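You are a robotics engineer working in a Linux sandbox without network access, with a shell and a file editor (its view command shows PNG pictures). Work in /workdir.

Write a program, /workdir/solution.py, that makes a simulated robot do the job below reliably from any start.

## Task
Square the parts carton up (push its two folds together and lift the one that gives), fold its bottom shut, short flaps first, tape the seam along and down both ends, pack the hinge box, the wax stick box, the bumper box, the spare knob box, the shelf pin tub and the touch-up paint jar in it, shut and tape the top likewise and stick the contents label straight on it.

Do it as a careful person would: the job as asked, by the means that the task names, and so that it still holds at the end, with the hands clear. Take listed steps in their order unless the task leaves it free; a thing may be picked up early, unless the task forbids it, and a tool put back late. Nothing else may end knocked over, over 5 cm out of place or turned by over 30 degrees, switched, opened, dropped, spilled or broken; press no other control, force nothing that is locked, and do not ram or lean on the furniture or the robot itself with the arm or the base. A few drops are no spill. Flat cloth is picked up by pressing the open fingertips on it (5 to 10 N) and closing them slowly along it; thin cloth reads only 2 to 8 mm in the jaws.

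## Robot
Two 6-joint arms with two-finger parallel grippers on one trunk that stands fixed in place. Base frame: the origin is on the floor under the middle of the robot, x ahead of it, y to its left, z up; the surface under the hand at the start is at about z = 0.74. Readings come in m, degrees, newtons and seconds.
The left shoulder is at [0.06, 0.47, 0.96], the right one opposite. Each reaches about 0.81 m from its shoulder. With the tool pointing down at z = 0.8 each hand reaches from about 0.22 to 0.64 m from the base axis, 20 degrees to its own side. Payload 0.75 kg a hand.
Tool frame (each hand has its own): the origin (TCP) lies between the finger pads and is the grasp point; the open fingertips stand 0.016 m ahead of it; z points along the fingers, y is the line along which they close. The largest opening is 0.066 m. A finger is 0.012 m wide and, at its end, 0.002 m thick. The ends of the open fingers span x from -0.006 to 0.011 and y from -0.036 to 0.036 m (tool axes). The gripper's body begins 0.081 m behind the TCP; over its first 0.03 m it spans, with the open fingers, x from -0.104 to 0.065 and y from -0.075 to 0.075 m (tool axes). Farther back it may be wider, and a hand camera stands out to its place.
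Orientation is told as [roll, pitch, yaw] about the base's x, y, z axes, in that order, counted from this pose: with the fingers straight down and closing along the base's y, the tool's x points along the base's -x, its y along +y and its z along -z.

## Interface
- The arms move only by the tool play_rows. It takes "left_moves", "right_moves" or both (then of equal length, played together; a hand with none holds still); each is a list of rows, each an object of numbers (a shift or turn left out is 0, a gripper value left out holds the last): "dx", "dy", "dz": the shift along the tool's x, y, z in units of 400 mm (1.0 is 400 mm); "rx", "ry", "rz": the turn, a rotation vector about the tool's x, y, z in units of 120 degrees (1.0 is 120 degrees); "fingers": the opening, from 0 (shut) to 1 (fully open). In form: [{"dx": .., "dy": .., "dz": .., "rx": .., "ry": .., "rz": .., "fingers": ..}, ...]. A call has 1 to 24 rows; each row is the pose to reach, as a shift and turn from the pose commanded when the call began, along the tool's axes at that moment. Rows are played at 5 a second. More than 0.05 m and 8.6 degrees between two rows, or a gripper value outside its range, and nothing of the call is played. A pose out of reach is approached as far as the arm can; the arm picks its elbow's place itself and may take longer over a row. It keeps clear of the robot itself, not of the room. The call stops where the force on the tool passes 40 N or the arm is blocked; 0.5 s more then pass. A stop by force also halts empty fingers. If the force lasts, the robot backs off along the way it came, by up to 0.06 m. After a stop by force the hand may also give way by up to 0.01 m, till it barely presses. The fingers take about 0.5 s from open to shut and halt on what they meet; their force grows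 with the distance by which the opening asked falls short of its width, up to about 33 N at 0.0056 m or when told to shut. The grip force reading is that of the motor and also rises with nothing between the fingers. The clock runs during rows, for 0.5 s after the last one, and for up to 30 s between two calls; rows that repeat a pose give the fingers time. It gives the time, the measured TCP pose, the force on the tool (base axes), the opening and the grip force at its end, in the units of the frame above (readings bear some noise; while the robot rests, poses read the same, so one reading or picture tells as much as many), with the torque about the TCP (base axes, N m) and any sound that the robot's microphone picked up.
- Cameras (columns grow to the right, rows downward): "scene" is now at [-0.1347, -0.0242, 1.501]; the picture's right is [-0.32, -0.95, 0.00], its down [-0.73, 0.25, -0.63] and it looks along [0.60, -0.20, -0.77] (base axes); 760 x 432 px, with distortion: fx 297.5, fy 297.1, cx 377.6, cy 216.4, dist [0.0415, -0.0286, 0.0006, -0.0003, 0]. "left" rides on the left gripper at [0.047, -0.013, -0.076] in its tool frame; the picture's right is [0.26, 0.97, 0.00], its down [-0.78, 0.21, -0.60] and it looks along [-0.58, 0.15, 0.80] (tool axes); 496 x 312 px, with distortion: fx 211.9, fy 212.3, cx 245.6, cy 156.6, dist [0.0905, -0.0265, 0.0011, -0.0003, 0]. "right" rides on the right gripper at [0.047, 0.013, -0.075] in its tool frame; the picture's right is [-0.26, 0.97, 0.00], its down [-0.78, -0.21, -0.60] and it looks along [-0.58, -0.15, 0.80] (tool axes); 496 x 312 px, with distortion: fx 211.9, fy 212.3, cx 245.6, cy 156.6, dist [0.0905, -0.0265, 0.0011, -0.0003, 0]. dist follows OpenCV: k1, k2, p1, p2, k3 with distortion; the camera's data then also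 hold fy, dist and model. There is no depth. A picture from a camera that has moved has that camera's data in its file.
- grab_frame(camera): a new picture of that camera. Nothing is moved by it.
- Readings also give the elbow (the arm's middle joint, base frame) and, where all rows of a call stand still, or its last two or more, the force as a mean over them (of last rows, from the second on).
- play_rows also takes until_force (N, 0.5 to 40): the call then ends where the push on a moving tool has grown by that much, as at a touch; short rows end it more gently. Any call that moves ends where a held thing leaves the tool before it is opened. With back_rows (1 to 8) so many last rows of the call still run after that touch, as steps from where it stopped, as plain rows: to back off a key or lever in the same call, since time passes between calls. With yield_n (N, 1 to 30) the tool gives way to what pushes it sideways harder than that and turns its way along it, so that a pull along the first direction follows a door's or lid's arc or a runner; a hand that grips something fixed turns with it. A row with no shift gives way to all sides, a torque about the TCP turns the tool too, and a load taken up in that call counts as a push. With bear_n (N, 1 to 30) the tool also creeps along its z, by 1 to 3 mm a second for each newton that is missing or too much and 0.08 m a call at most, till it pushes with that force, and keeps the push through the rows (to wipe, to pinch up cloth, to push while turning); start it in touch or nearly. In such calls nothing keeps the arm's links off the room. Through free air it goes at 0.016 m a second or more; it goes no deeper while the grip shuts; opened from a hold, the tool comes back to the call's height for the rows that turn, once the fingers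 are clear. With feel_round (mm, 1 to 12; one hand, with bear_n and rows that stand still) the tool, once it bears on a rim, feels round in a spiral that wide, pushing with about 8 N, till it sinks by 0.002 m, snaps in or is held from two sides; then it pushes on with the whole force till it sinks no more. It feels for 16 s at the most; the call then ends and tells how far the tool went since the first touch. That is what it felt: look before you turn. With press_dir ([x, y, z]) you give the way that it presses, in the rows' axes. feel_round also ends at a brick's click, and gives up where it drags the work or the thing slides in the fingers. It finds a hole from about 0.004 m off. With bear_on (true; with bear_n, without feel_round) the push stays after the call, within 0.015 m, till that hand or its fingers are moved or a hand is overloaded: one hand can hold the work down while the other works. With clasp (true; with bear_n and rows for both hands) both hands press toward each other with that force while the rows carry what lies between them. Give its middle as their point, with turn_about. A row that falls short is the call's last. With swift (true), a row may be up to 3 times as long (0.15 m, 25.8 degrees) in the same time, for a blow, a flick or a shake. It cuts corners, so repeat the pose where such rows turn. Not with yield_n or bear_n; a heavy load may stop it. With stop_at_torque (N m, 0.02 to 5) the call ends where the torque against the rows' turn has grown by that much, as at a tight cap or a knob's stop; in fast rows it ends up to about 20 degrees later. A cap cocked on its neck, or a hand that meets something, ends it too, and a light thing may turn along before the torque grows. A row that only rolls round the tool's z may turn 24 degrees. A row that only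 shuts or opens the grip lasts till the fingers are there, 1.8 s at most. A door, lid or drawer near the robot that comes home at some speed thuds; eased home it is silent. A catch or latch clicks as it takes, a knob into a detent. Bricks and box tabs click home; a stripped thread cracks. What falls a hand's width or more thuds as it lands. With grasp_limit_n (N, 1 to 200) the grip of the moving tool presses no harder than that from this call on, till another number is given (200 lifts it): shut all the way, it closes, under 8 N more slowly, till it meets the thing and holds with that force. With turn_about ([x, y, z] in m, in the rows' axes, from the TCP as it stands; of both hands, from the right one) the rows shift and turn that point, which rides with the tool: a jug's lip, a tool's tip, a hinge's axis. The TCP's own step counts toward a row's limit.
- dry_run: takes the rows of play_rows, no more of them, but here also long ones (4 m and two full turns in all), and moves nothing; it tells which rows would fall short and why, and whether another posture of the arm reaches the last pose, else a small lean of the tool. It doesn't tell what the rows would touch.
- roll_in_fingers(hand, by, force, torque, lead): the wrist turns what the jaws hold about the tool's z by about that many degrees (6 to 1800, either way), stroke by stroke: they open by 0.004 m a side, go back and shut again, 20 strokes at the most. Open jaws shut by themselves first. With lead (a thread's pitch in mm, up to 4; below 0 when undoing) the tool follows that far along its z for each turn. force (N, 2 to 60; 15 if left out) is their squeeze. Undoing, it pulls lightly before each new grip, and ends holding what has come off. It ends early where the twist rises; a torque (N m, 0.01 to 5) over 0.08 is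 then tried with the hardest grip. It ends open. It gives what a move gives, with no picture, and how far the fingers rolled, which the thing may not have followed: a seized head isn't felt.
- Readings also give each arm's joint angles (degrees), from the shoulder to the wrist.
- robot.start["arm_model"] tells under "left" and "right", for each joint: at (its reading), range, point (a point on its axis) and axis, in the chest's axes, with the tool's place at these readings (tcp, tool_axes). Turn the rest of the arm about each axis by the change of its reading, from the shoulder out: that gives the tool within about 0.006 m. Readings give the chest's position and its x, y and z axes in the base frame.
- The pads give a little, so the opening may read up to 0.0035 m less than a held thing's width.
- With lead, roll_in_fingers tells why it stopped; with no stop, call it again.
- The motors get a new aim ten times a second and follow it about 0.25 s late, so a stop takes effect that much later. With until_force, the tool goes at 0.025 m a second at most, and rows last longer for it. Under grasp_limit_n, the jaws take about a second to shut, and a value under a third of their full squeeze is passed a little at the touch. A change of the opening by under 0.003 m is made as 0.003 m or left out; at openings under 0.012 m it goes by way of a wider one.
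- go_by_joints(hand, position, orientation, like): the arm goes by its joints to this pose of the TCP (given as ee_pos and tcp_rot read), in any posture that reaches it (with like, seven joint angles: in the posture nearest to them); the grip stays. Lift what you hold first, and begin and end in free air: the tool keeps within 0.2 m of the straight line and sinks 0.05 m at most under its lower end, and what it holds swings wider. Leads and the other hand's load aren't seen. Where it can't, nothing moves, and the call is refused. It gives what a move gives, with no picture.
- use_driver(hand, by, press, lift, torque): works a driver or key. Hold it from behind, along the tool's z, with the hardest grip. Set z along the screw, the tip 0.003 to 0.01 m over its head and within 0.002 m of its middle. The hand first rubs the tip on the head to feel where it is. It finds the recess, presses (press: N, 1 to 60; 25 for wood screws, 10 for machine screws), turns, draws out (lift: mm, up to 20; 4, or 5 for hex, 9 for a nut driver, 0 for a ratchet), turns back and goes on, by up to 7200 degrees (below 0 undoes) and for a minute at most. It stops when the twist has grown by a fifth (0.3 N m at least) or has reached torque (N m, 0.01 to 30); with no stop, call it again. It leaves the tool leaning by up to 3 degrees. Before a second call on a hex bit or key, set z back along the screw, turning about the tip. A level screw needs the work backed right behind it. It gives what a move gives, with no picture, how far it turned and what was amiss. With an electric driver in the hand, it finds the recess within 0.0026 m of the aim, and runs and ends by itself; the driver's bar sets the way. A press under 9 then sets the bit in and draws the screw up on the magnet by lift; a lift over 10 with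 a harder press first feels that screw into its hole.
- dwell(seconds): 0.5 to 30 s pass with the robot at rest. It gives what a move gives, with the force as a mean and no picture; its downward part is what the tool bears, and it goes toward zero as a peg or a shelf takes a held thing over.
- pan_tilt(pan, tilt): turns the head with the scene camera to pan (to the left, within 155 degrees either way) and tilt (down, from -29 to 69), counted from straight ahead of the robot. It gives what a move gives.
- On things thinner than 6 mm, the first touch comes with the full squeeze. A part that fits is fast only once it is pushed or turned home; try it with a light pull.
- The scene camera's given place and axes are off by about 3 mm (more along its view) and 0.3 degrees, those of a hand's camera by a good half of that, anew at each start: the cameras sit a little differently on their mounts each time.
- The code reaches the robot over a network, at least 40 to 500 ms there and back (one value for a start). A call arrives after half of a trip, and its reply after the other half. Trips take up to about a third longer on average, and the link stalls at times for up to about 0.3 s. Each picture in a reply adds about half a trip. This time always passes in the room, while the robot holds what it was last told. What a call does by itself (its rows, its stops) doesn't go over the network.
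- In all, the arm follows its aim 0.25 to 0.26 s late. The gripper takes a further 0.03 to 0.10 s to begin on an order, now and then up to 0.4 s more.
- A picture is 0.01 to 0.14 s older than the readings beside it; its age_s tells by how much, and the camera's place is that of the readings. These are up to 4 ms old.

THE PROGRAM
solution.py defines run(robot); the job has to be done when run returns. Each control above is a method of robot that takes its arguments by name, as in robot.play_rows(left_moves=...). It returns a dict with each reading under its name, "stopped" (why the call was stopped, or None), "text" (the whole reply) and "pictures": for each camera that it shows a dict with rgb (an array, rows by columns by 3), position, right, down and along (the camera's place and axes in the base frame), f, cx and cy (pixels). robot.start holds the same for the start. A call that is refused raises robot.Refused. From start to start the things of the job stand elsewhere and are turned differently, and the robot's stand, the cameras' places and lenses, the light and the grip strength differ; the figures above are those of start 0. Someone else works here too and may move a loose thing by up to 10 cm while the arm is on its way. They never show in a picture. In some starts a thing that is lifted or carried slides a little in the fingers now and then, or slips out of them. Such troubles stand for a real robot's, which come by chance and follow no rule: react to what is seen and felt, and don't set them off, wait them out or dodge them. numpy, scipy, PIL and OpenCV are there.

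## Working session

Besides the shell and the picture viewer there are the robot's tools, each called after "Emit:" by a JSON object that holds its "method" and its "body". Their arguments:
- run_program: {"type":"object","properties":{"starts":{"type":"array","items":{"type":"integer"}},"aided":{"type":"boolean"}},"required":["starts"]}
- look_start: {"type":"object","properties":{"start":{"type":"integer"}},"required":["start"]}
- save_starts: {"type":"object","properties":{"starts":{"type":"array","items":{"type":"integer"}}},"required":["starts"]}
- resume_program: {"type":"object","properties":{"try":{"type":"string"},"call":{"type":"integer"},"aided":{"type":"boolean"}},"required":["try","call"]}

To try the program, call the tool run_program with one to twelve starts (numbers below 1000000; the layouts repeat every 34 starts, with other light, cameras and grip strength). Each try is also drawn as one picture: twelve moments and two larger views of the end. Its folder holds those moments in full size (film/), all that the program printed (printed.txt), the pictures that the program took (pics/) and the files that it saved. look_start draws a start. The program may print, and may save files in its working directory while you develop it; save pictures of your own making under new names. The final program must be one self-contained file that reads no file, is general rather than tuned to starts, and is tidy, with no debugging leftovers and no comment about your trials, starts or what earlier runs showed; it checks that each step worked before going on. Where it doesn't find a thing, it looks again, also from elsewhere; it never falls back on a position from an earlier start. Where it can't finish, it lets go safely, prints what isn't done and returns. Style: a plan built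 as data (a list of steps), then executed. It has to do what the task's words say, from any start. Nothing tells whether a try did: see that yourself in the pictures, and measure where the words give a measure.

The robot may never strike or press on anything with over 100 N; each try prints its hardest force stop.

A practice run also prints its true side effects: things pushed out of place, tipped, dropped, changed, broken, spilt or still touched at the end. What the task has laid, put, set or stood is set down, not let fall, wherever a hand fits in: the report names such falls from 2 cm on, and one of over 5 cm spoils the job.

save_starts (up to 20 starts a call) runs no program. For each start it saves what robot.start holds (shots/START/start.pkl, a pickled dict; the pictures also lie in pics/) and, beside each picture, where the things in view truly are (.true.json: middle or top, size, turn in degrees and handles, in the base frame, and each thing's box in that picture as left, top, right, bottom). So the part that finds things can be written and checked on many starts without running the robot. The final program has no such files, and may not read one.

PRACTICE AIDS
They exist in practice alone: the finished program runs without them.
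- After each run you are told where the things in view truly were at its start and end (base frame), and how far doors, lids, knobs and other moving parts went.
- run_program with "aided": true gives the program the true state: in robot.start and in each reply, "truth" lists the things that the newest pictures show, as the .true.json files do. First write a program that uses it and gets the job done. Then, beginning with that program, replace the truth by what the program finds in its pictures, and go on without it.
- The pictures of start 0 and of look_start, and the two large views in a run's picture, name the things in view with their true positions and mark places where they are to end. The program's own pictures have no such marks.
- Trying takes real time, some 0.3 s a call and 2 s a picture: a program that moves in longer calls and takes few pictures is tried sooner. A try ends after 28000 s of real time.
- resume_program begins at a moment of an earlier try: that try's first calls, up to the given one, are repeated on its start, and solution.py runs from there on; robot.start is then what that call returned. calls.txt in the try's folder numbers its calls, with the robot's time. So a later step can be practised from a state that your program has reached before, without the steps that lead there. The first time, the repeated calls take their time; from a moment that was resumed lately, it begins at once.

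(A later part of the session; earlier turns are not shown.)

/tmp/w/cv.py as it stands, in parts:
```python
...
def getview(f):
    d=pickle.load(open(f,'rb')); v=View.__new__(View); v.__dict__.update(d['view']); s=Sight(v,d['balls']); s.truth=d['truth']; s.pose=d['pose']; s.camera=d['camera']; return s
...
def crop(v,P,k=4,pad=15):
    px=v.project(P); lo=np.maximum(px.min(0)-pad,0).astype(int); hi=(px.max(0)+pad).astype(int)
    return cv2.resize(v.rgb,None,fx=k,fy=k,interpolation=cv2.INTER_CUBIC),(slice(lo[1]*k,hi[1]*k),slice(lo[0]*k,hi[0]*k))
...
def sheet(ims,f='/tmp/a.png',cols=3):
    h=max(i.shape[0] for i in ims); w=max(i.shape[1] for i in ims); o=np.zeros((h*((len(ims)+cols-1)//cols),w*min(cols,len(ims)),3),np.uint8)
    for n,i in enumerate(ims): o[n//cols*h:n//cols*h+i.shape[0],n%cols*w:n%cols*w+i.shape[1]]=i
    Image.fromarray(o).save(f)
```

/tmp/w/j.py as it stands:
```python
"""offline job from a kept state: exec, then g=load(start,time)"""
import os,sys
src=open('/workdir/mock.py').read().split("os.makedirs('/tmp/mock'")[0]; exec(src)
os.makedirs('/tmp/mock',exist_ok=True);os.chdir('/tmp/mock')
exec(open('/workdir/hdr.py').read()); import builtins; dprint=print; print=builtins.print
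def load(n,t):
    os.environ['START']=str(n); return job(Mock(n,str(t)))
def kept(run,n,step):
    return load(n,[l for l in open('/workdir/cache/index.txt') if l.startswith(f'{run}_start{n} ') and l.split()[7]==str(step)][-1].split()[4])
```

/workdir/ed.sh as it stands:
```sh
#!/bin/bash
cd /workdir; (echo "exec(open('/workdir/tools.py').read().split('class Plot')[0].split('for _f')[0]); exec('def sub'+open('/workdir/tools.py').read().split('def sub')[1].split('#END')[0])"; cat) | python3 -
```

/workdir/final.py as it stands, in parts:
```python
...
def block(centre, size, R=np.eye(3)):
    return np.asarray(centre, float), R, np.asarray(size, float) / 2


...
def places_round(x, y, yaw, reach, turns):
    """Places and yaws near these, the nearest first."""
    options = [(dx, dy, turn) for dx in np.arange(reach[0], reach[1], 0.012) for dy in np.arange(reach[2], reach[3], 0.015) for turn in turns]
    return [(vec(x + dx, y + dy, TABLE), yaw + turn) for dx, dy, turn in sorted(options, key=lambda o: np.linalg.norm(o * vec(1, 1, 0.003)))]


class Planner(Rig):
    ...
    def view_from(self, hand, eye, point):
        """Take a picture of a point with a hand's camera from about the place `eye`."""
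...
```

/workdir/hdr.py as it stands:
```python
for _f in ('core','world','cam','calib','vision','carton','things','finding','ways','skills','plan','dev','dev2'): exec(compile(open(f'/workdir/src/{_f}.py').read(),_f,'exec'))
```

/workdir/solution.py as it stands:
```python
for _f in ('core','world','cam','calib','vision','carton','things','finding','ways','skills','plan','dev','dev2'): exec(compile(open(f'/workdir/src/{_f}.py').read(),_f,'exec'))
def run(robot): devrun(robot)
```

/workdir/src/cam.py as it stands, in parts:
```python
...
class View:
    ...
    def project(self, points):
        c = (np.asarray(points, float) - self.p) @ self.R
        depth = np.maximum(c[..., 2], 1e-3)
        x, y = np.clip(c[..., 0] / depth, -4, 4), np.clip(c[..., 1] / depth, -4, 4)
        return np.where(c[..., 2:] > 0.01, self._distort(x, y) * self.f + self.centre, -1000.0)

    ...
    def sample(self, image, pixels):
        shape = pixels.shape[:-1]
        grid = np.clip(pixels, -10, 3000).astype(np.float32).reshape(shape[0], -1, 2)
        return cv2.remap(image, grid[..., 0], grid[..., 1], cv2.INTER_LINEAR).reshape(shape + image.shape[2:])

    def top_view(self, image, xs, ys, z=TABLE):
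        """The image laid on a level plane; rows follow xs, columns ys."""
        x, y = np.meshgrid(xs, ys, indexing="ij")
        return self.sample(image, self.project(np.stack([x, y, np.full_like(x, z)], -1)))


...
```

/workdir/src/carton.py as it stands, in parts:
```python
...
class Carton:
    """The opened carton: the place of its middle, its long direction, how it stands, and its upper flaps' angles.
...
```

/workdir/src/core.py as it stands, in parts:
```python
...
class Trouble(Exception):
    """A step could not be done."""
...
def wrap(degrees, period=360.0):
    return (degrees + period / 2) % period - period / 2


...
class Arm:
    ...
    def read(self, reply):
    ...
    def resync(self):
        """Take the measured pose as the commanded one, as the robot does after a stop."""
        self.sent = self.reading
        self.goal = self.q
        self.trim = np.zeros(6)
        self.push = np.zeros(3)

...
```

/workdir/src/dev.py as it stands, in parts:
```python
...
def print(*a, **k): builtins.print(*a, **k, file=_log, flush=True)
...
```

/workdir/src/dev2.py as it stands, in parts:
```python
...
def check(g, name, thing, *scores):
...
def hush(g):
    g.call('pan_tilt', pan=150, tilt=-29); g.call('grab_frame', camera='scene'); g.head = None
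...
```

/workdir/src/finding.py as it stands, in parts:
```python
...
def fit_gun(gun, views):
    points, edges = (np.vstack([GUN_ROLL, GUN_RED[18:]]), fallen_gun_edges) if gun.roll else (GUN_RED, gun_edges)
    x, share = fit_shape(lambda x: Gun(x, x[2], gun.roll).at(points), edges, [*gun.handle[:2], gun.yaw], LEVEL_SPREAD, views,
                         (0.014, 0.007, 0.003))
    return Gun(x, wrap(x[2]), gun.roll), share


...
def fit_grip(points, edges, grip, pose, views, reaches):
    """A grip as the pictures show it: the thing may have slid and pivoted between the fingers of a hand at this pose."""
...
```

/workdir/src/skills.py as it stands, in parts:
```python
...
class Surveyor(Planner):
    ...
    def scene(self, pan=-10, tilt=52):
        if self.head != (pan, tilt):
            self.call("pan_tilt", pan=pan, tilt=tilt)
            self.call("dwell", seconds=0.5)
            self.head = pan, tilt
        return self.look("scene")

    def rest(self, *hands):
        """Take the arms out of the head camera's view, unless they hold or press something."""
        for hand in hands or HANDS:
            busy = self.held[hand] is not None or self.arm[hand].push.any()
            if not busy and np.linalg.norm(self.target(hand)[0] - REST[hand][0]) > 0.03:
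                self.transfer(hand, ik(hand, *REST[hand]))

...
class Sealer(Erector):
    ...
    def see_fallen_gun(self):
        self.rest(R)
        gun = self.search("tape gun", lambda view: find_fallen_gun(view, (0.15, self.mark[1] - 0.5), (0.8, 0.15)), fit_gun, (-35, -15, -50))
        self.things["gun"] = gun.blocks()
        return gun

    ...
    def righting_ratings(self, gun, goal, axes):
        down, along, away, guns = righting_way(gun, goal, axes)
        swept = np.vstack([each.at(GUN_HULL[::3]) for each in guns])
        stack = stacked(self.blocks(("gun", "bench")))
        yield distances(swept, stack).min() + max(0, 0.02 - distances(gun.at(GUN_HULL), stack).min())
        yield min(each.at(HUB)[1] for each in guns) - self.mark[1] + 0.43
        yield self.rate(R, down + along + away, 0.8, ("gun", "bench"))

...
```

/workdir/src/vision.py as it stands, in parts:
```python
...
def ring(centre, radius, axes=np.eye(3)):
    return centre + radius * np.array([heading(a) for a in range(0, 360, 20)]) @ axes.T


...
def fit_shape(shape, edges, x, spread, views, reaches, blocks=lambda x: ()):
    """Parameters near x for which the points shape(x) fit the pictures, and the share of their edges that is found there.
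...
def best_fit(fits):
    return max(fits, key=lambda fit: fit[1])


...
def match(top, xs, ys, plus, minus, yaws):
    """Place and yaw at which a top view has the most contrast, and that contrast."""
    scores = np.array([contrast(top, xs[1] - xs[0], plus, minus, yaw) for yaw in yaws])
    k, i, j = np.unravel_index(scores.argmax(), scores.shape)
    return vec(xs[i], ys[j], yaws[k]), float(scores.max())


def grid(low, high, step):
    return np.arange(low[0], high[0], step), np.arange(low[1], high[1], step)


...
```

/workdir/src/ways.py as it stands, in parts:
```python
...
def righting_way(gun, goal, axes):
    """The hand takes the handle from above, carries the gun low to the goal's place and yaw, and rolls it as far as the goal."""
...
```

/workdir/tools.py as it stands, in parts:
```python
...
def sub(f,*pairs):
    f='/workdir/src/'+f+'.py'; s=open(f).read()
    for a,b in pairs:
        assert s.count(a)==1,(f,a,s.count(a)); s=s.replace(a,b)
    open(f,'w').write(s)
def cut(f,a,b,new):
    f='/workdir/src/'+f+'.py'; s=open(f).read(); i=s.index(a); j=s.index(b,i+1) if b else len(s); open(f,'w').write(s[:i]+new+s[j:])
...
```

```bash
cd /workdir; ./ed.sh <<'E'
cut('things','class Gun:','    def at(self, points):','''GUN_RESTS = (0, 0), (-90, -21), (-90, 49), (90, 7), (180, 0)


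class Gun:
    """The tape gun on the bench: the middle of its handle, a level direction, its roll about that and its spin about its own axle.

    It belongs on its side, with neither roll nor spin; after a fall it may stand on edge or lie on its other side."""

    def __init__(self, handle, yaw, roll=0, spin=0):
        self.yaw, self.roll, self.spin = yaw, roll, spin
        self.axes = rot(Z, yaw) @ rot(X, roll) @ rot(Z, spin)
        self.handle = vec(*handle[:2], TABLE - (GUN_HULL @ self.axes[2]).min())

''')
cut('finding','def fit_gun(gun, views):','def fit_grip(','''def fit_gun(gun, views, blocks=()):
    def moved(x):
        return Gun(x, wrap(x[2]), gun.roll, gun.spin)

    points, edges = (np.vstack([GUN_ROLL, GUN_RED[18:]]), fallen_gun_edges) if gun.roll else (GUN_RED, gun_edges)
    x, share = fit_shape(lambda x: moved(x).at(points), edges, [*gun.handle[:2], gun.yaw], LEVEL_SPREAD, views, (0.014, 0.007, 0.003),
                         lambda x: blocks)
    return moved(x), share


def guess_fallen_gun(view, low, high):
    """For each way in which the gun can rest, the places that suit the picture best; it is found by its handle."""
    xs, ys = grid(low, high, 0.003)
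    bar = np.linspace(-0.05 * X, 0.05 * X, 12)
    x, _ = match(view.top_view(view.tint("red"), xs, ys, GUN_LEVEL), xs, ys, bar, np.vstack([bar + 0.035 * Y, bar - 0.035 * Y]), range(0, 180, 6))
    ray = vec(*x[:2], GUN_LEVEL) - view.p

    def guess(rest, yaw, shift):
        gun = Gun(x, yaw, *rest)
        handle = view.p + ray * (gun.at(shift * X)[2] - view.p[2]) / ray[2] - shift * gun.axes[:, 0]
        return Gun(handle, yaw, *rest)

    def suits(gun):
        return sum(view.sample(view.tint(tint), view.project(gun.at(points))).mean()
                   for tint, points in (("red", 1.1 * bar + 0.005 * X), ("orange", ring(HUB * [1, 1, 0], 0.045))))

    return [gun for rest in GUN_RESTS
            for gun in sorted((guess(rest, *way) for way in product(range(-180, 180, 8), (-0.02, 0.005, 0.03))), key=suits)[-3:]]


''')
cut('ways','def righting_way(','    first, *_, last = poses','''def righting_way(gun, goal, axes):
    """The hand takes the handle from above, carries the gun low to the goal's place and yaw, and rolls it as far as the goal."""
    grip = GUN_GRIP[0] * X + 0.003 * gun.axes[2], gun.axes.T @ axes
    guns = [Gun(gun.handle + (goal.handle - gun.handle) * k, gun.yaw + (goal.yaw - gun.yaw) * k, gun.roll, gun.spin) for k in np.linspace(0, 1, 13)]
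    start = gun.roll if gun.roll * goal.roll >= 0 else -gun.roll
    guns += [Gun(goal.handle, goal.yaw, roll, gun.spin) for roll in np.linspace(start, goal.roll, 8)[1:]]
''')
cut('skills','    def see_fallen_gun(self):','    def righting_ratings(','''    def see_fallen_gun(self):
        """Unless the head camera shows the gun lying on its side, the right hand's camera looks too, from above."""
        region, blocks = ((0.15, self.mark[1] - 0.55), (0.8, 0.15)), self.things["carton"]
        self.rest(R)
        views = [self.scene(-35)]
        for y in (-0.3, -0.15, -0.45, None):
            fits = [fit_gun(guess, views, blocks) for view in views for guess in guess_fallen_gun(view, *region)]
            gun, share = max(fits, key=lambda fit: fit[1] + (fit[0].roll == 0 and fit[1] > 0.85))
            print('  fallen', [(g.roll, g.spin, round(g.yaw), round(s, 2)) for g, s in sorted(fits, key=lambda fit: -fit[1])[:7]], gun.handle); check(self, "tape gun", gun, share)  # DEV
            if share > (0.85 if gun.roll == 0 else 1) or len(views) > 1 and share > 0.65:
                self.things["gun"] = gun.blocks()
                return gun
            if y is not None:
                y = np.clip(gun.at(HUB)[1], -0.55, -0.1) if len(views) == 1 else y
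                views[1:] = [self.view_from(R, vec(0.36, y - 0.06, 1.13), vec(0.42, y, TABLE))]
        raise Trouble("cannot find the tape gun")

    def righting_options(self, gun):
        """Goals and grips for the next move that brings the gun toward lying in its place: off its back, off its edge, or home."""
        rolls = {0: [0], -90: [-28], 90: [28], 180: [-105, 105]}[gun.roll]
        places = [(self.gun_home.handle, self.gun_home.yaw)] * (gun.roll == 0) + places_round(
            0.39, self.mark[1] - 0.26, -gun.spin, (-0.036, 0.06, -0.03, 0.12), (0, 20, -20))[::5]
        dip = -np.degrees(np.arcsin(gun.axes[2, 0]))
        for place, yaw in places:
            for turn, roll, flip, lean in product((0, 1), rolls, (180, 0), (0, 15, -15, 30, -30)):
                shortest = wrap(yaw - gun.yaw)
                yield Gun(place, gun.yaw + shortest - turn * np.copysign(360, shortest), roll, gun.spin), aim(gun.yaw, 90 + dip + lean, flip)

''')
sub('dev2',("find_fallen_gun=lambda *a: (g.gun, 1), fit_gun=lambda f, v: (f, 1)","guess_fallen_gun=lambda *a: [g.gun], fit_gun=lambda f, *v: (f, 1)"),
("x.__dict__.update(d); return x","x.__dict__.update({**({'spin': 0} if c is Gun else {}), **d}); return x"))
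E
cat > /tmp/w/t86.py <<'E'
exec(open('/tmp/w/cv.py').read())
import glob,re,time
ims=[]
for d,ns in (('093_start139',(359,362)),('088_start37',None),('088_start41',None),('088_start43',None),('088_start45',None),('089_start34',None),('091_start78',None),('093_start117',None)):
    s=open(f'/workdir/runs/{d}/log.txt').read()
    q=[int(n) for n in re.findall(r'fallen.*\n#(\d+) see tape gun',s)]
    for n in ns or q[:1]+q[2:4:1]:
        v=getview(f'/workdir/runs/{d}/views/{n:04d}s.pkl'); t=time.time()
        fits=[fit_gun(x,[v]) for x in guess_fallen_gun(v,(.15,-.85),(.8,.15))]
        gun,share=max(fits, key=lambda fit: fit[1] + (fit[0].roll == 0 and fit[1] > 0.85))
        print(d,n,round(time.time()-t,1),[(g.roll,g.spin,round(g.yaw),round(s,2)) for g,s in sorted(fits,key=lambda f:-f[1])[:6]],gun.handle.round(3))
        P=gun.at(np.vstack([GUN_ROLL,GUN_RED[18:]])); im,sl=crop(v,P,3,25)
        for p in v.project(P): cv2.circle(im,tuple(((p+.5)*3-.5).astype(int).tolist()),1,(0,255,255),-1)
        ims.append(im[sl])
sheet(ims,cols=5)
E
python3 /tmp/w/t86.py
```

```text
093_start139 359 1.2 [(-90, 49, -5, 0.62), (-90, 49, -17, 0.61), (-90, 49, -14, 0.61), (-90, -21, 144, 0.53), (-90, -21, 138, 0.53), (-90, -21, 145, 0.5)] [ 0.469 -0.349  0.913]
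093_start139 362 1.2 [(0, 0, 119, 0.66), (0, 0, 119, 0.63), (0, 0, 119, 0.61), (90, 7, 127, 0.52), (90, 7, 129, 0.5), (-90, 49, -2, 0.45)] [ 0.662 -0.499  0.769]
088_start37 407 1.2 [(0, 0, 92, 0.9), (0, 0, 92, 0.9), (0, 0, 92, 0.9), (-90, -21, 118, 0.7), (180, 0, 113, 0.68), (-90, -21, 115, 0.66)] [ 0.656 -0.361  0.769]
088_start37 446 1.2 [(0, 0, 92, 0.6), (0, 0, 92, 0.57), (0, 0, 92, 0.57), (180, 0, 92, 0.57), (180, 0, 92, 0.52), (180, 0, 94, 0.52)] [ 0.657 -0.362  0.769]
088_start37 449 1.2 [(0, 0, 92, 0.61), (0, 0, 93, 0.59), (90, 7, 100, 0.54), (180, 0, 92, 0.54), (180, 0, 92, 0.52), (0, 0, 86, 0.5)] [ 0.656 -0.362  0.769]
088_start41 382 1.2 [(180, 0, 14, 0.18), (-90, 49, 4, 0.16), (180, 0, 22, 0.12), (-90, -21, 21, 0.12), (-90, 49, -1, 0.11), (-90, 49, -1, 0.11)] [ 0.298 -0.057  0.769]
088_start41 388 1.2 [(180, 0, 14, 0.18), (-90, 49, 2, 0.18), (-90, -21, 16, 0.18), (90, 7, 17, 0.15), (-90, -21, 16, 0.15), (180, 0, 22, 0.14)] [ 0.302 -0.055  0.769]
088_start41 396 1.2 [(180, 0, 13, 0.18), (-90, 49, 3, 0.16), (90, 7, 22, 0.12), (180, 0, 22, 0.12), (-90, -21, 16, 0.12), (90, 7, 20, 0.12)] [ 0.299 -0.057  0.769]
088_start43 412 1.2 [(0, 0, 0, 0.98), (0, 0, 0, 0.98), (0, 0, 0, 0.98), (-90, -21, 20, 0.75), (-90, -21, 20, 0.73), (-90, -21, 20, 0.7)] [ 0.384 -0.595  0.769]
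088_start43 724 1.2 [(0, 0, 172, 0.87), (0, 0, 172, 0.87), (0, 0, 172, 0.87), (180, 0, -167, 0.61), (180, 0, -170, 0.57), (-90, -21, 171, 0.43)] [ 0.745 -0.33   0.769]
088_start43 735 1.2 [(0, 0, 171, 0.87), (0, 0, 171, 0.87), (0, 0, 171, 0.87), (180, 0, -171, 0.59), (90, 7, 168, 0.48), (90, 7, 168, 0.46)] [ 0.743 -0.306  0.769]
088_start45 423 1.2 [(0, 0, -11, 1.0), (0, 0, -11, 1.0), (0, 0, -11, 1.0), (-90, -21, 7, 0.71), (-90, -21, 9, 0.65), (-90, -21, 0, 0.64)] [ 0.426 -0.564  0.769]
088_start45 744 1.2 [(90, 7, -60, 0.56), (90, 7, 125, 0.48), (90, 7, 125, 0.48), (180, 0, -55, 0.48), (180, 0, -56, 0.45), (180, 0, -62, 0.41)] [ 0.429 -0.473  0.76 ]
088_start45 752 1.0 [(-90, -21, -64, 0.72), (180, 0, -55, 0.55), (90, 7, -67, 0.54), (180, 0, -54, 0.52), (90, 7, 125, 0.49), (180, 0, -56, 0.43)] [ 0.413 -0.455  0.773]
089_start34 405 1.0 [(0, 0, 9, 0.98), (0, 0, 9, 0.98), (0, 0, 9, 0.98), (-90, -21, 30, 0.9), (-90, -21, 31, 0.88), (-90, -21, 32, 0.83)] [ 0.404 -0.719  0.769]
089_start34 759 1.0 [(-90, -21, -10, 0.67), (-90, -21, -9, 0.66), (-90, -21, -11, 0.63), (0, 0, -20, 0.59), (0, 0, -19, 0.57), (0, 0, -21, 0.56)] [ 0.249 -0.579  0.773]
089_start34 762 1.0 [(-90, -21, -10, 0.64), (-90, -21, -10, 0.62), (-90, -21, -9, 0.62), (0, 0, -19, 0.62), (0, 0, -19, 0.6), (0, 0, -20, 0.6)] [ 0.27  -0.588  0.773]
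091_start78 450 1.0 [(0, 0, 20, 0.98), (0, 0, 20, 0.95), (0, 0, 20, 0.95), (-90, -21, 43, 0.93), (-90, -21, 49, 0.8), (-90, -21, 46, 0.8)] [ 0.396 -0.688  0.769]
093_start117 412 1.0 [(0, 0, 9, 0.98), (0, 0, 9, 0.98), (0, 0, 9, 0.98), (-90, -21, 30, 0.87), (-90, -21, 30, 0.85), (-90, -21, 30, 0.83)] [ 0.406 -0.615  0.769]
```

View /tmp/a.png

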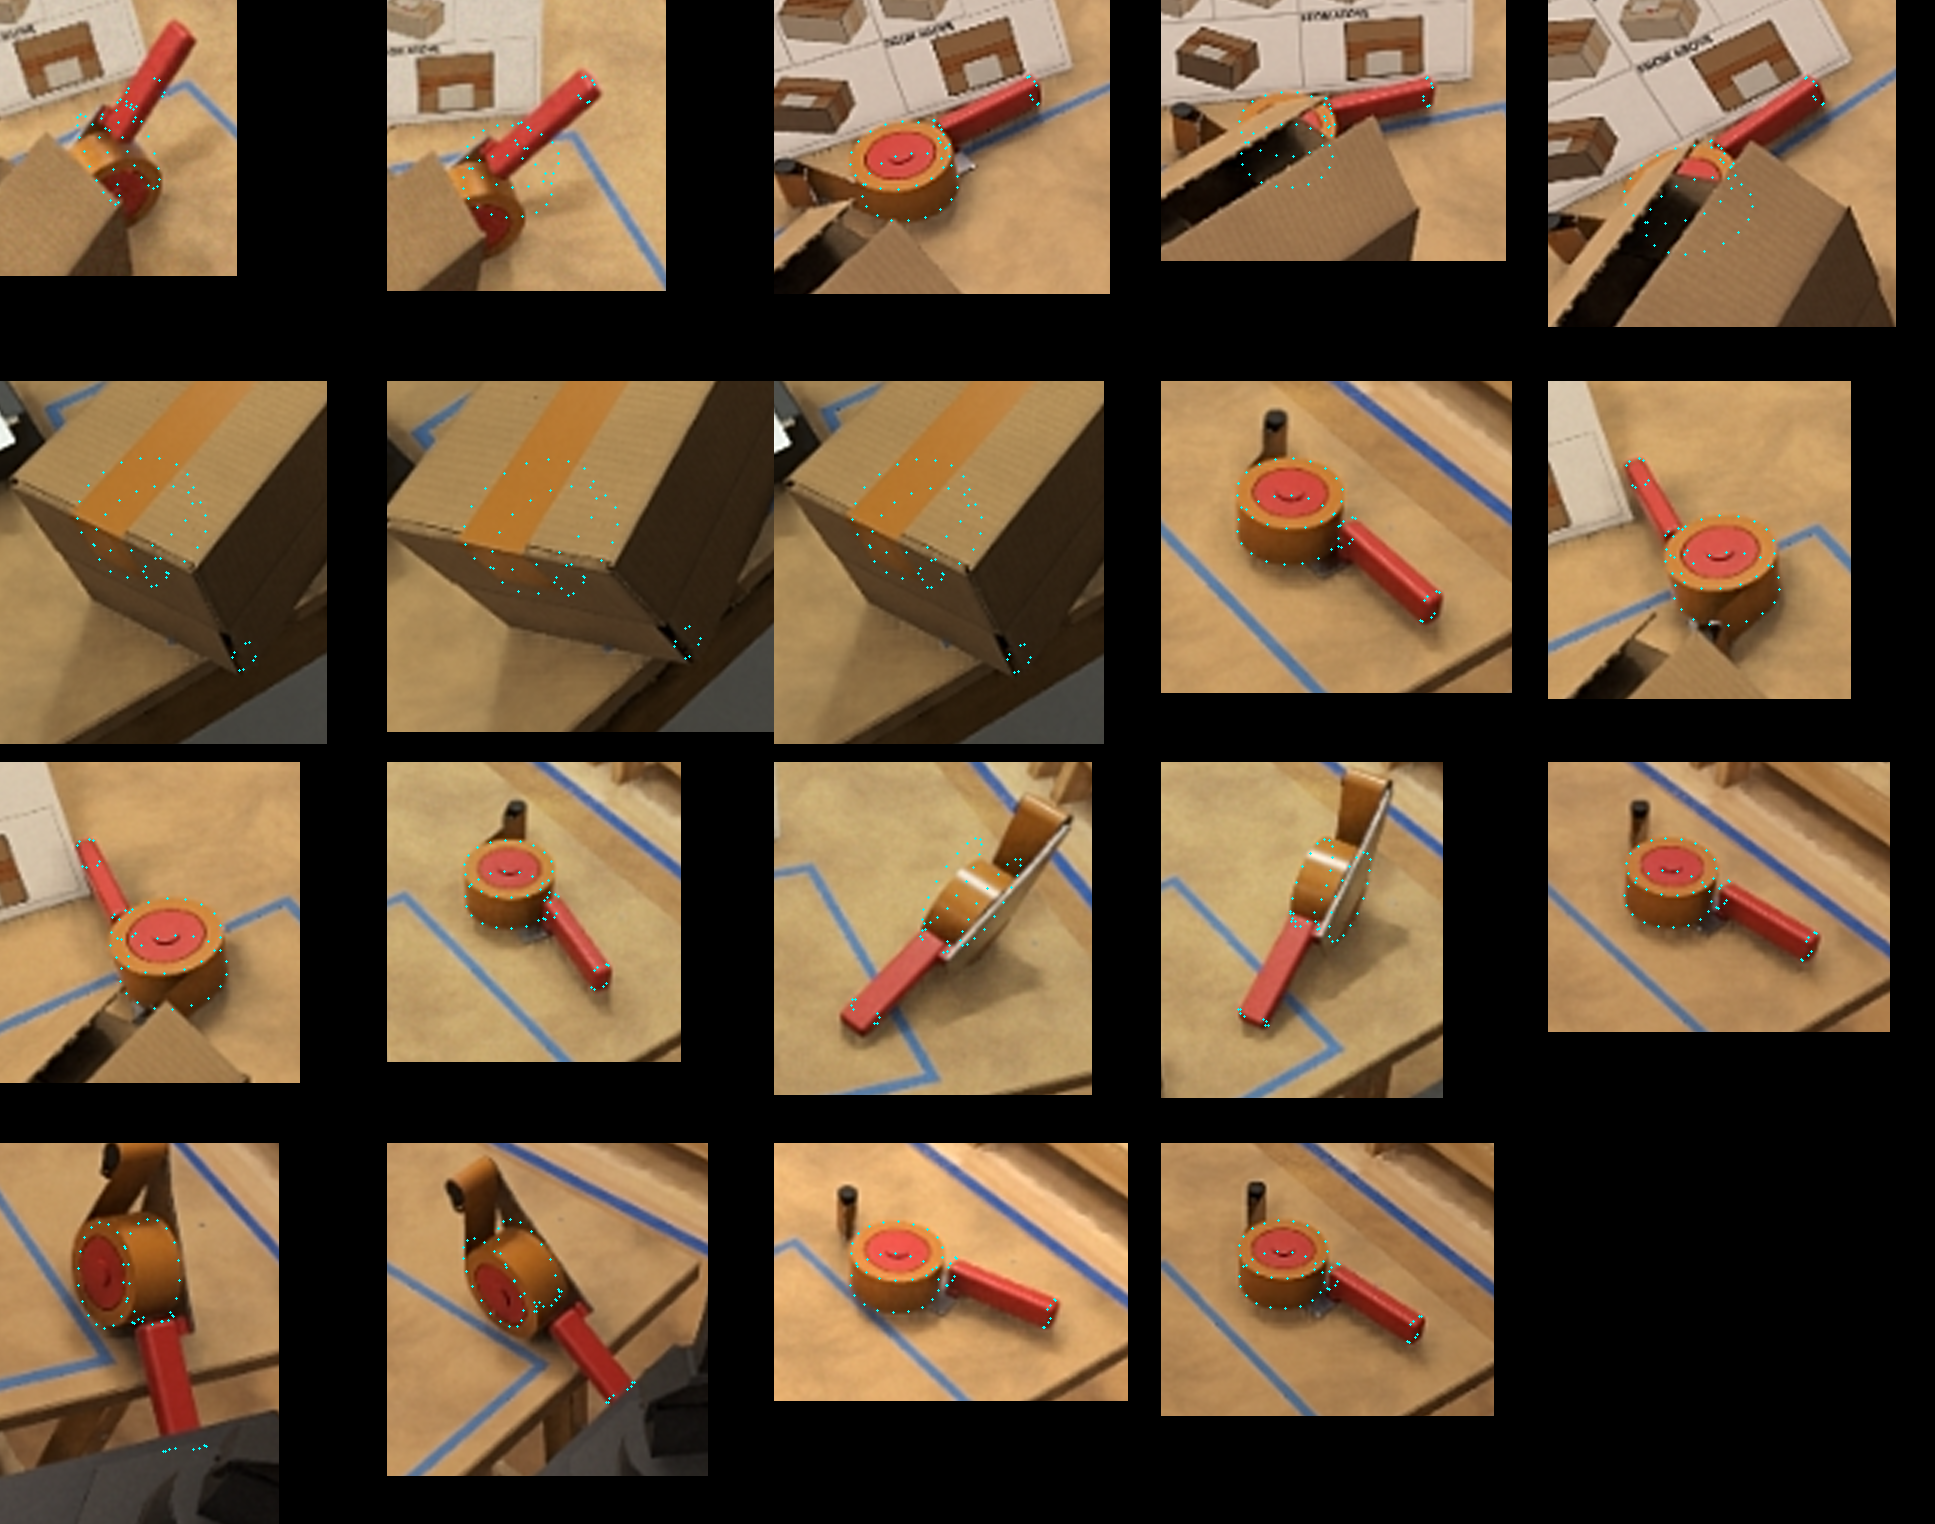

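```bash
cd /workdir; cat hdr.py - > solution.py <<'E'
def run(robot):
    robot.kept_time = 643.1
    g = job(robot)
    for a in g.arm.values(): a.resync()
    g.head = None; g.gun_home = g.gun; del g.things['gun']
    g.things['gun'] = [block((.5, -.33, .85), (.2, .25, .25))]
    g.rest(R); g.scene(-35); print([t for n, t in g.fresh.items() if 'gun' in n])
    for eye, y in (((.36, -.36, 1.13), -.3), ((.33, -.42, 1.13), -.3), ((.36, -.5, 1.1), -.35)):
        try: g.view_from(R, vec(*eye), vec(.42, y, TABLE)); print(g.n, [t for n, t in g.fresh.items() if 'gun' in n])
        except Trouble as e: print(e)
    hush(g)
E
python3 lint.py
```

```text
no attribute sum return errors(x), {camera: sum(g.sum() > 12 for g, shot in zip(good, shots) if s
lint done
```

Emit:
{"method": "resume_program", "body": {"try": "093_start139", "call": 350, "aided": true}}

```text
start 139: the program ran to its end; ended at 737 s after 17 calls; force stops 0; side effects: none; picture: runs/094_start139/film.png
truly, at the start (base frame, m): parts carton middle [0.449, -0.255, 0.742], turned -81.0 degrees; hinge box middle [0.359, 0.121, 0.76], turned 151.0 degrees; parts carton inside top [0.405, -0.262, 0.828], turned -81.0 degrees; wax stick box middle [0.354, -0.054, 0.751], turned -25.0 degrees; bumper box middle [0.462, 0.157, 0.75], turned 173.0 degrees; spare knob box middle [0.498, 0.023, 0.76], turned 178.0 degrees; shelf pin tub middle [0.567, 0.223, 0.757], turned -2.0 degrees; touch-up paint jar middle [0.418, 0.033, 0.761], turned 138.0 degrees; contents label middle [0.576, 0.072, 0.815], turned -94.0 degrees; parts carton left bottom flap middle [0.354, -0.234, 0.749], turned to 0.0 degrees (shut 90.0, open 0.0); parts carton front bottom flap middle [0.356, -0.269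, 0.742], turned to 0.0 degrees (shut 90.0, open 0.0); parts carton left wall middle [0.443, -0.22, 0.749], turned to 2.0 degrees (shut 90.0, open 0.0); parts carton back bottom flap middle [0.382, -0.437, 0.752], turned to 0.0 degrees (shut 90.0, open 0.0); parts carton back wall middle [0.475, -0.423, 0.752], turned to 178.0 degrees (shut 90.0, open 0.0); parts carton left top flap middle [0.532, -0.206, 0.749], turned to 0.0 degrees (shut 90.0, open 0.0); parts carton front top flap middle [0.541, -0.24, 0.742], turned to 0.0 degrees (shut 90.0, open 0.0)
truly, at the end (base frame, m): parts carton middle [0.294, -0.164, 0.876], turned -60.0 degrees; hinge box middle [0.336, 0.361, 0.76], turned -180.0 degrees; wax stick box middle [0.4, 0.646, 0.751], turned 0.0 degrees; bumper box middle [0.338, 0.55, 0.75], turned 180.0 degrees; spare knob box middle [0.429, 0.551, 0.76], turned 180.0 degrees; shelf pin tub middle [0.4, 0.452, 0.757], turned -1.0 degrees; touch-up paint jar middle [0.428, 0.357, 0.761], turned 138.0 degrees; contents label middle [0.576, 0.072, 0.815], turned -94.0 degrees; parts carton right wall middle [0.431, -0.226, 0.876], turned to 89.2 degrees (shut 90.0, open 0.0); red tape gun middle [0.499, -0.337, 0.827], turned 87.0 degrees; parts carton right bottom flap middle [0.409, -0.189, 0.925], turned to 87.8 degrees (shut 90.0, open 0.0); blue light lead middle [0.396, 0.455, 0.743]; parts carton front bottom flap middle [0.321, -0.148, 0.957], turned to 46.7 degrees (shut 90.0, open 0.0); parts carton right top flap middle [0.43, -0.225, 0.787], turned to 1.5 degrees (shut 90.0, open 0.0); blue plug middle [0.506, 0.503, 0.747], turned -90.0 degrees; parts carton back bottom flap middle [0.417, -0.095, 0.955], turned to 49.0 degrees (shut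 90.0, open 0.0)
truly, parts that move: parts carton left bottom flap turns from 90 (shut) to 0 (open) degrees: 0 at the start, 0 to 139.4 on the way, 87.7 at the end; parts carton front bottom flap turns from 90 (shut) to 0 (open) degrees: 0 at the start, 0 to 83 on the way, 46.7 at the end; parts carton left wall turns from 90 (shut) to 0 (open) degrees: 2 at the start, 2 to 135 on the way, 89.1 at the end; parts carton back bottom flap turns from 90 (shut) to 0 (open) degrees: 0 at the start, 0 to 86.3 on the way, 49 at the end; parts carton back wall turns from 90 (shut) to 0 (open) degrees: 178 at the start, 45 to 178 on the way, 90.8 at the end; parts carton left top flap turns from 90 (shut) to 0 (open) degrees: 0 at the start, 0 to 0 on the way, 0 at the end; parts carton front top flap turns from 90 (shut) to 0 (open) degrees: 0 at the start, 0 to 0.5 on the way, 0.5 at the end; parts carton back top flap turns from 90 (shut) to 0 (open) degrees: 0 at the start, 0 to 0.9 on the way, 0.9 at the end
```

```bash
cd /workdir; cat runs/094_start139/log.txt | cut -c1-400; ls runs/094_start139/views; cat > /tmp/w/t87.py <<'E'
exec(open('/tmp/w/cv.py').read())
import glob
V=[getview(f) for f in sorted(glob.glob('/workdir/runs/094_start139/views/*'))][:4]
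g=load(139,643.1); B=g.things['carton']
ims=[]
for k in (1,2,3):
  views=[V[0],V[k]]
  fits=[fit_gun(x,views,B) for v in views for x in guess_fallen_gun(v,(.15,-.85),(.8,.15))]
  print([(g.roll,g.spin,round(g.yaw),round(s,2)) for g,s in sorted(fits,key=lambda f:-f[1])[:6]])
gun=best_fit(fits)[0]; print(gun.handle)
for v in V:
    P=gun.at(np.vstack([GUN_ROLL,GUN_RED[18:]])); im=cv2.resize(v.rgb,None,fx=1.6,fy=1.6)
    for p in v.project(P): cv2.circle(im,tuple(((p+.5)*1.6-.5).astype(int).tolist()),1,(0,255,255),-1)
    ims.append(im[:500,-800:] if v is not V[0] else im[100:600,200:1000])
sheet(ims,cols=2)
E
python3 /tmp/w/t87.py
```

```text
[]
330 [{'name': 'red tape gun', 'centre': [0.499, -0.337, 0.827], 'size': [0.307, 0.125, 0.058], 'yaw': 87.0, 'tilt': 90, 'foot_top_z': [0.671, 0.983], 'handles': [[0.496, -0.387, 0.908]]}]
333 [{'name': 'red tape gun', 'centre': [0.499, -0.337, 0.827], 'size': [0.307, 0.125, 0.058], 'yaw': 87.0, 'tilt': 90, 'foot_top_z': [0.671, 0.983], 'handles': [[0.496, -0.387, 0.908]]}]
336 [{'name': 'red tape gun', 'centre': [0.499, -0.337, 0.827], 'size': [0.307, 0.125, 0.058], 'yaw': 87.0, 'tilt': 90, 'foot_top_z': [0.671, 0.983], 'handles': [[0.496, -0.387, 0.908]]}]
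0327s.pkl
0330r.pkl
0333r.pkl
0336r.pkl
[(0, 0, 8, 1), (0, 0, 8, 1)]
[(0, 0, 8, 1), (0, 0, 8, 1)]
[(0, 0, 8, 1), (0, 0, 8, 1)]
[ 0.5115 -0.6741  0.769 ]
```

View /tmp/a.png

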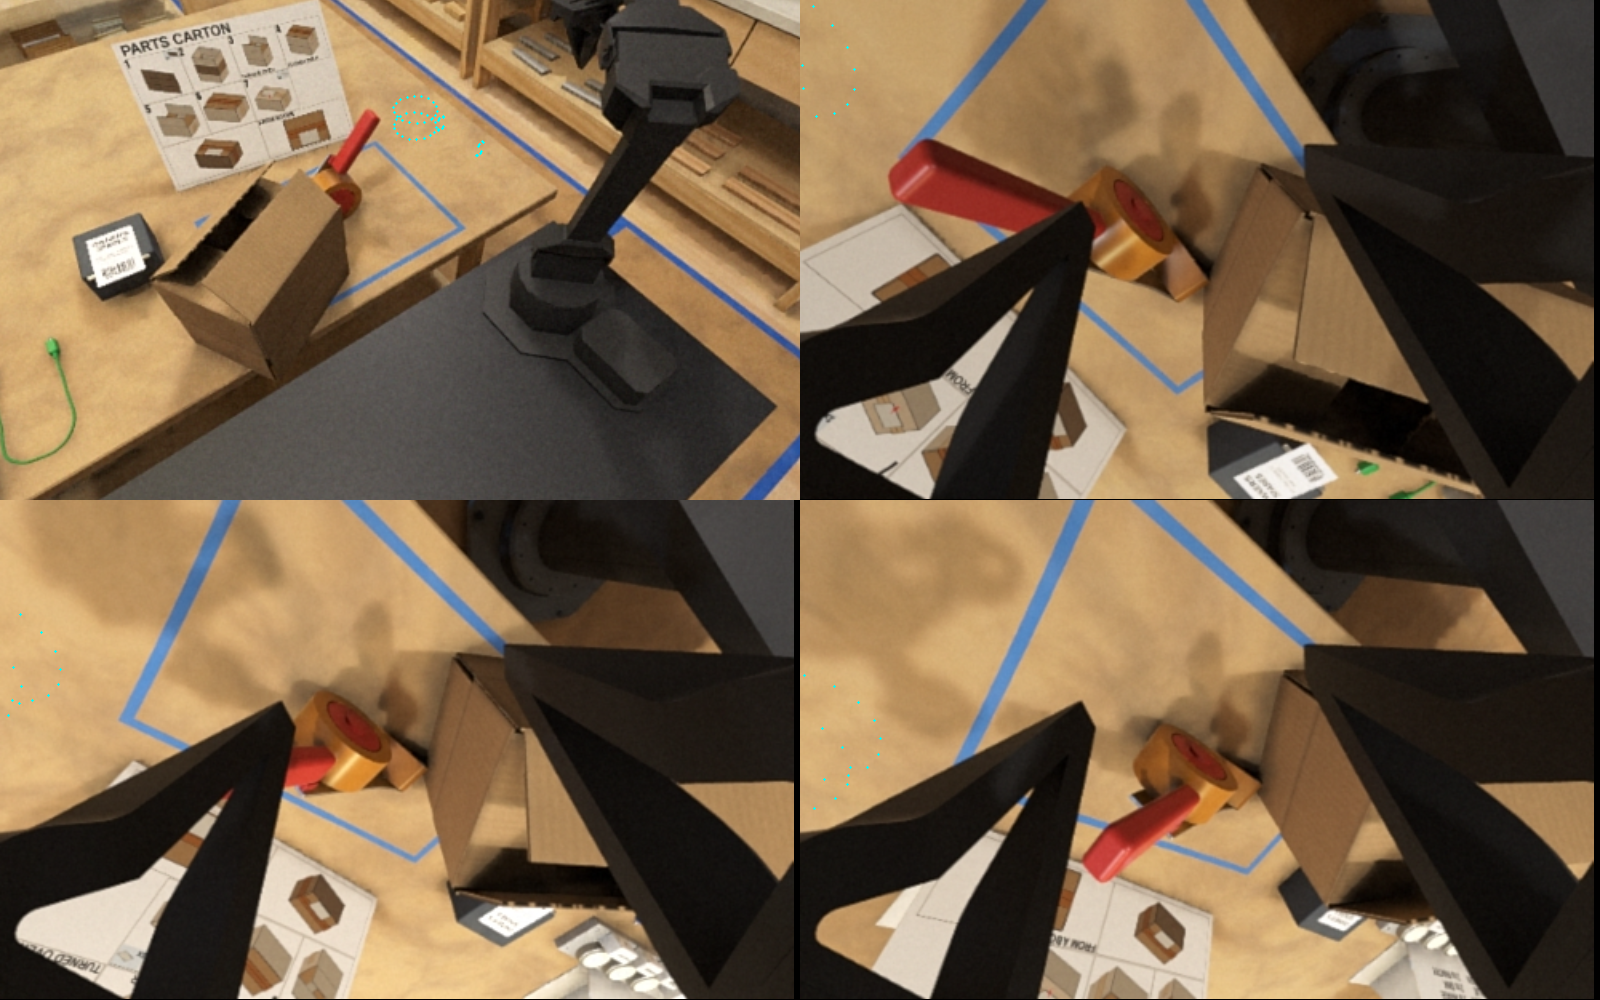

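```bash
cd /workdir; ./ed.sh <<'E'
sub('things',('(-90, 49)','(-90, 47)'))
sub('finding',('''        return sum(view.sample(view.tint(tint), view.project(gun.at(points))).mean()
                   for tint, points in (("red", 1.1 * bar + 0.005 * X), ("orange", ring(HUB * [1, 1, 0], 0.045))))
''','''        parts = ("red", 1.1 * bar + 0.005 * X, 1), ("orange", ring(HUB * [1, 1, 0], 0.045), 0.6), ("red", 0.2 * bar - 0.078 * X, -0.5)
        return sum(weight * view.sample(view.tint(tint), view.project(gun.at(points))).mean() for tint, points, weight in parts)
'''))
E
cat > /tmp/w/t87.py <<'E'
exec(open('/tmp/w/cv.py').read())
import glob
V=[getview(f) for f in sorted(glob.glob('/workdir/runs/094_start139/views/*'))][:4]
B=Carton(vec(.371,-.123,0),-60,ON_FLAPS,(87,48)).blocks()
ims=[]
true=Gun(vec(.496,-.387),87,-90,47); print(true.handle)
for k in (0,1,2,3):
  views=[V[0],V[k]][:1+(k>0)]
  print([(g.roll,g.spin,round(g.yaw),g.handle[:2].round(2).tolist()) for g in guess_fallen_gun(V[k],(.15,-.85),(.8,.15)) if g.spin==47], fit_gun(true,views,B)[1])
  fits=[fit_gun(x,views,B) for v in views for x in guess_fallen_gun(v,(.15,-.85),(.8,.15))]
  print([(g.roll,g.spin,round(g.yaw),round(s,2)) for g,s in sorted(fits,key=lambda f:-f[1])[:6]])
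gun=best_fit(fits)[0]; print(gun.handle)
for v in V:
    P=gun.at(np.vstack([GUN_ROLL,GUN_RED[18:]])); im=cv2.resize(v.rgb,None,fx=1.6,fy=1.6)
    for p in v.project(P): cv2.circle(im,tuple(((p+.5)*1.6-.5).astype(int).tolist()),1,(0,255,255),-1)
    ims.append(im[:500,-800:] if v is not V[0] else im[100:600,200:1000])
sheet(ims,cols=2)
E
python3 /tmp/w/t87.py; cat src/cam.py | sed -n '/def top_view/,/^    def [a-z_]*(/p' | head -20
```

```text
[ 0.496  -0.387   0.9062]
[(-90, 47, 108, [0.5, -0.39]), (-90, 47, 100, [0.5, -0.39]), (-90, 47, 4, [0.49, -0.39])] 0.9024390243902439
[(-90, 47, 90, 0.9), (-90, 47, 89, 0.9), (0, 0, 120, 0.63), (90, 7, -56, 0.51), (-90, -21, -67, 0.48), (180, 0, 120, 0.47)]
[(-90, 47, -4, [0.5, -0.4]), (-90, 47, -44, [0.5, -0.4]), (-90, 47, -36, [0.5, -0.39])] 0.8048780487804879
[(-90, 47, 89, 0.8), (-90, 47, 89, 0.8), (-90, -21, 136, 0.35), (0, 0, -57, 0.34), (0, 0, 117, 0.3), (180, 0, -57, 0.3)]
[(-90, 47, 28, [0.48, -0.36]), (-90, 47, 20, [0.47, -0.36]), (-90, 47, 12, [0.47, -0.36])] 0.6770833333333334
[(-90, 47, 89, 0.69), (-90, 47, 89, 0.69), (-90, 47, 22, 0.33), (0, 0, 157, 0.31), (-90, 47, -5, 0.28), (90, 7, 179, 0.27)]
[(-90, 47, 92, [0.51, -0.39]), (-90, 47, 84, [0.51, -0.39]), (-90, 47, 76, [0.51, -0.39])] 0.7833333333333333
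[(-90, 47, 89, 0.8), (-90, 47, 89, 0.8), (-90, 47, 89, 0.79), (-90, 47, 90, 0.79), (-90, 47, 87, 0.71), (0, 0, 120, 0.4)]
[ 0.5001 -0.3867  0.9062]
    def top_view(self, image, xs, ys, z=TABLE):
        """The image laid on a level plane; rows follow xs, columns ys."""
        x, y = np.meshgrid(xs, ys, indexing="ij")
        return self.sample(image, self.project(np.stack([x, y, np.full_like(x, z)], -1)))


# ---------------------------------------------------------------- calibration on the taped rectangle

MARK = vec(0.328, 0.438)


def blueness(view):
    rgb = view.rgb.astype(np.float32) + 6
    return cv2.GaussianBlur(np.log(rgb[..., 2] / rgb[..., 0]), (0, 0), 0.6)


def find_mark(view):
    """Middle of the blue rectangle on the bench, from a picture that shows most of it."""
    xs, ys = np.arange(0.0, 0.95, 0.003), np.arange(-0.9, 0.25, 0.003)
    top = view.top_view(blueness(view), xs, ys)
```

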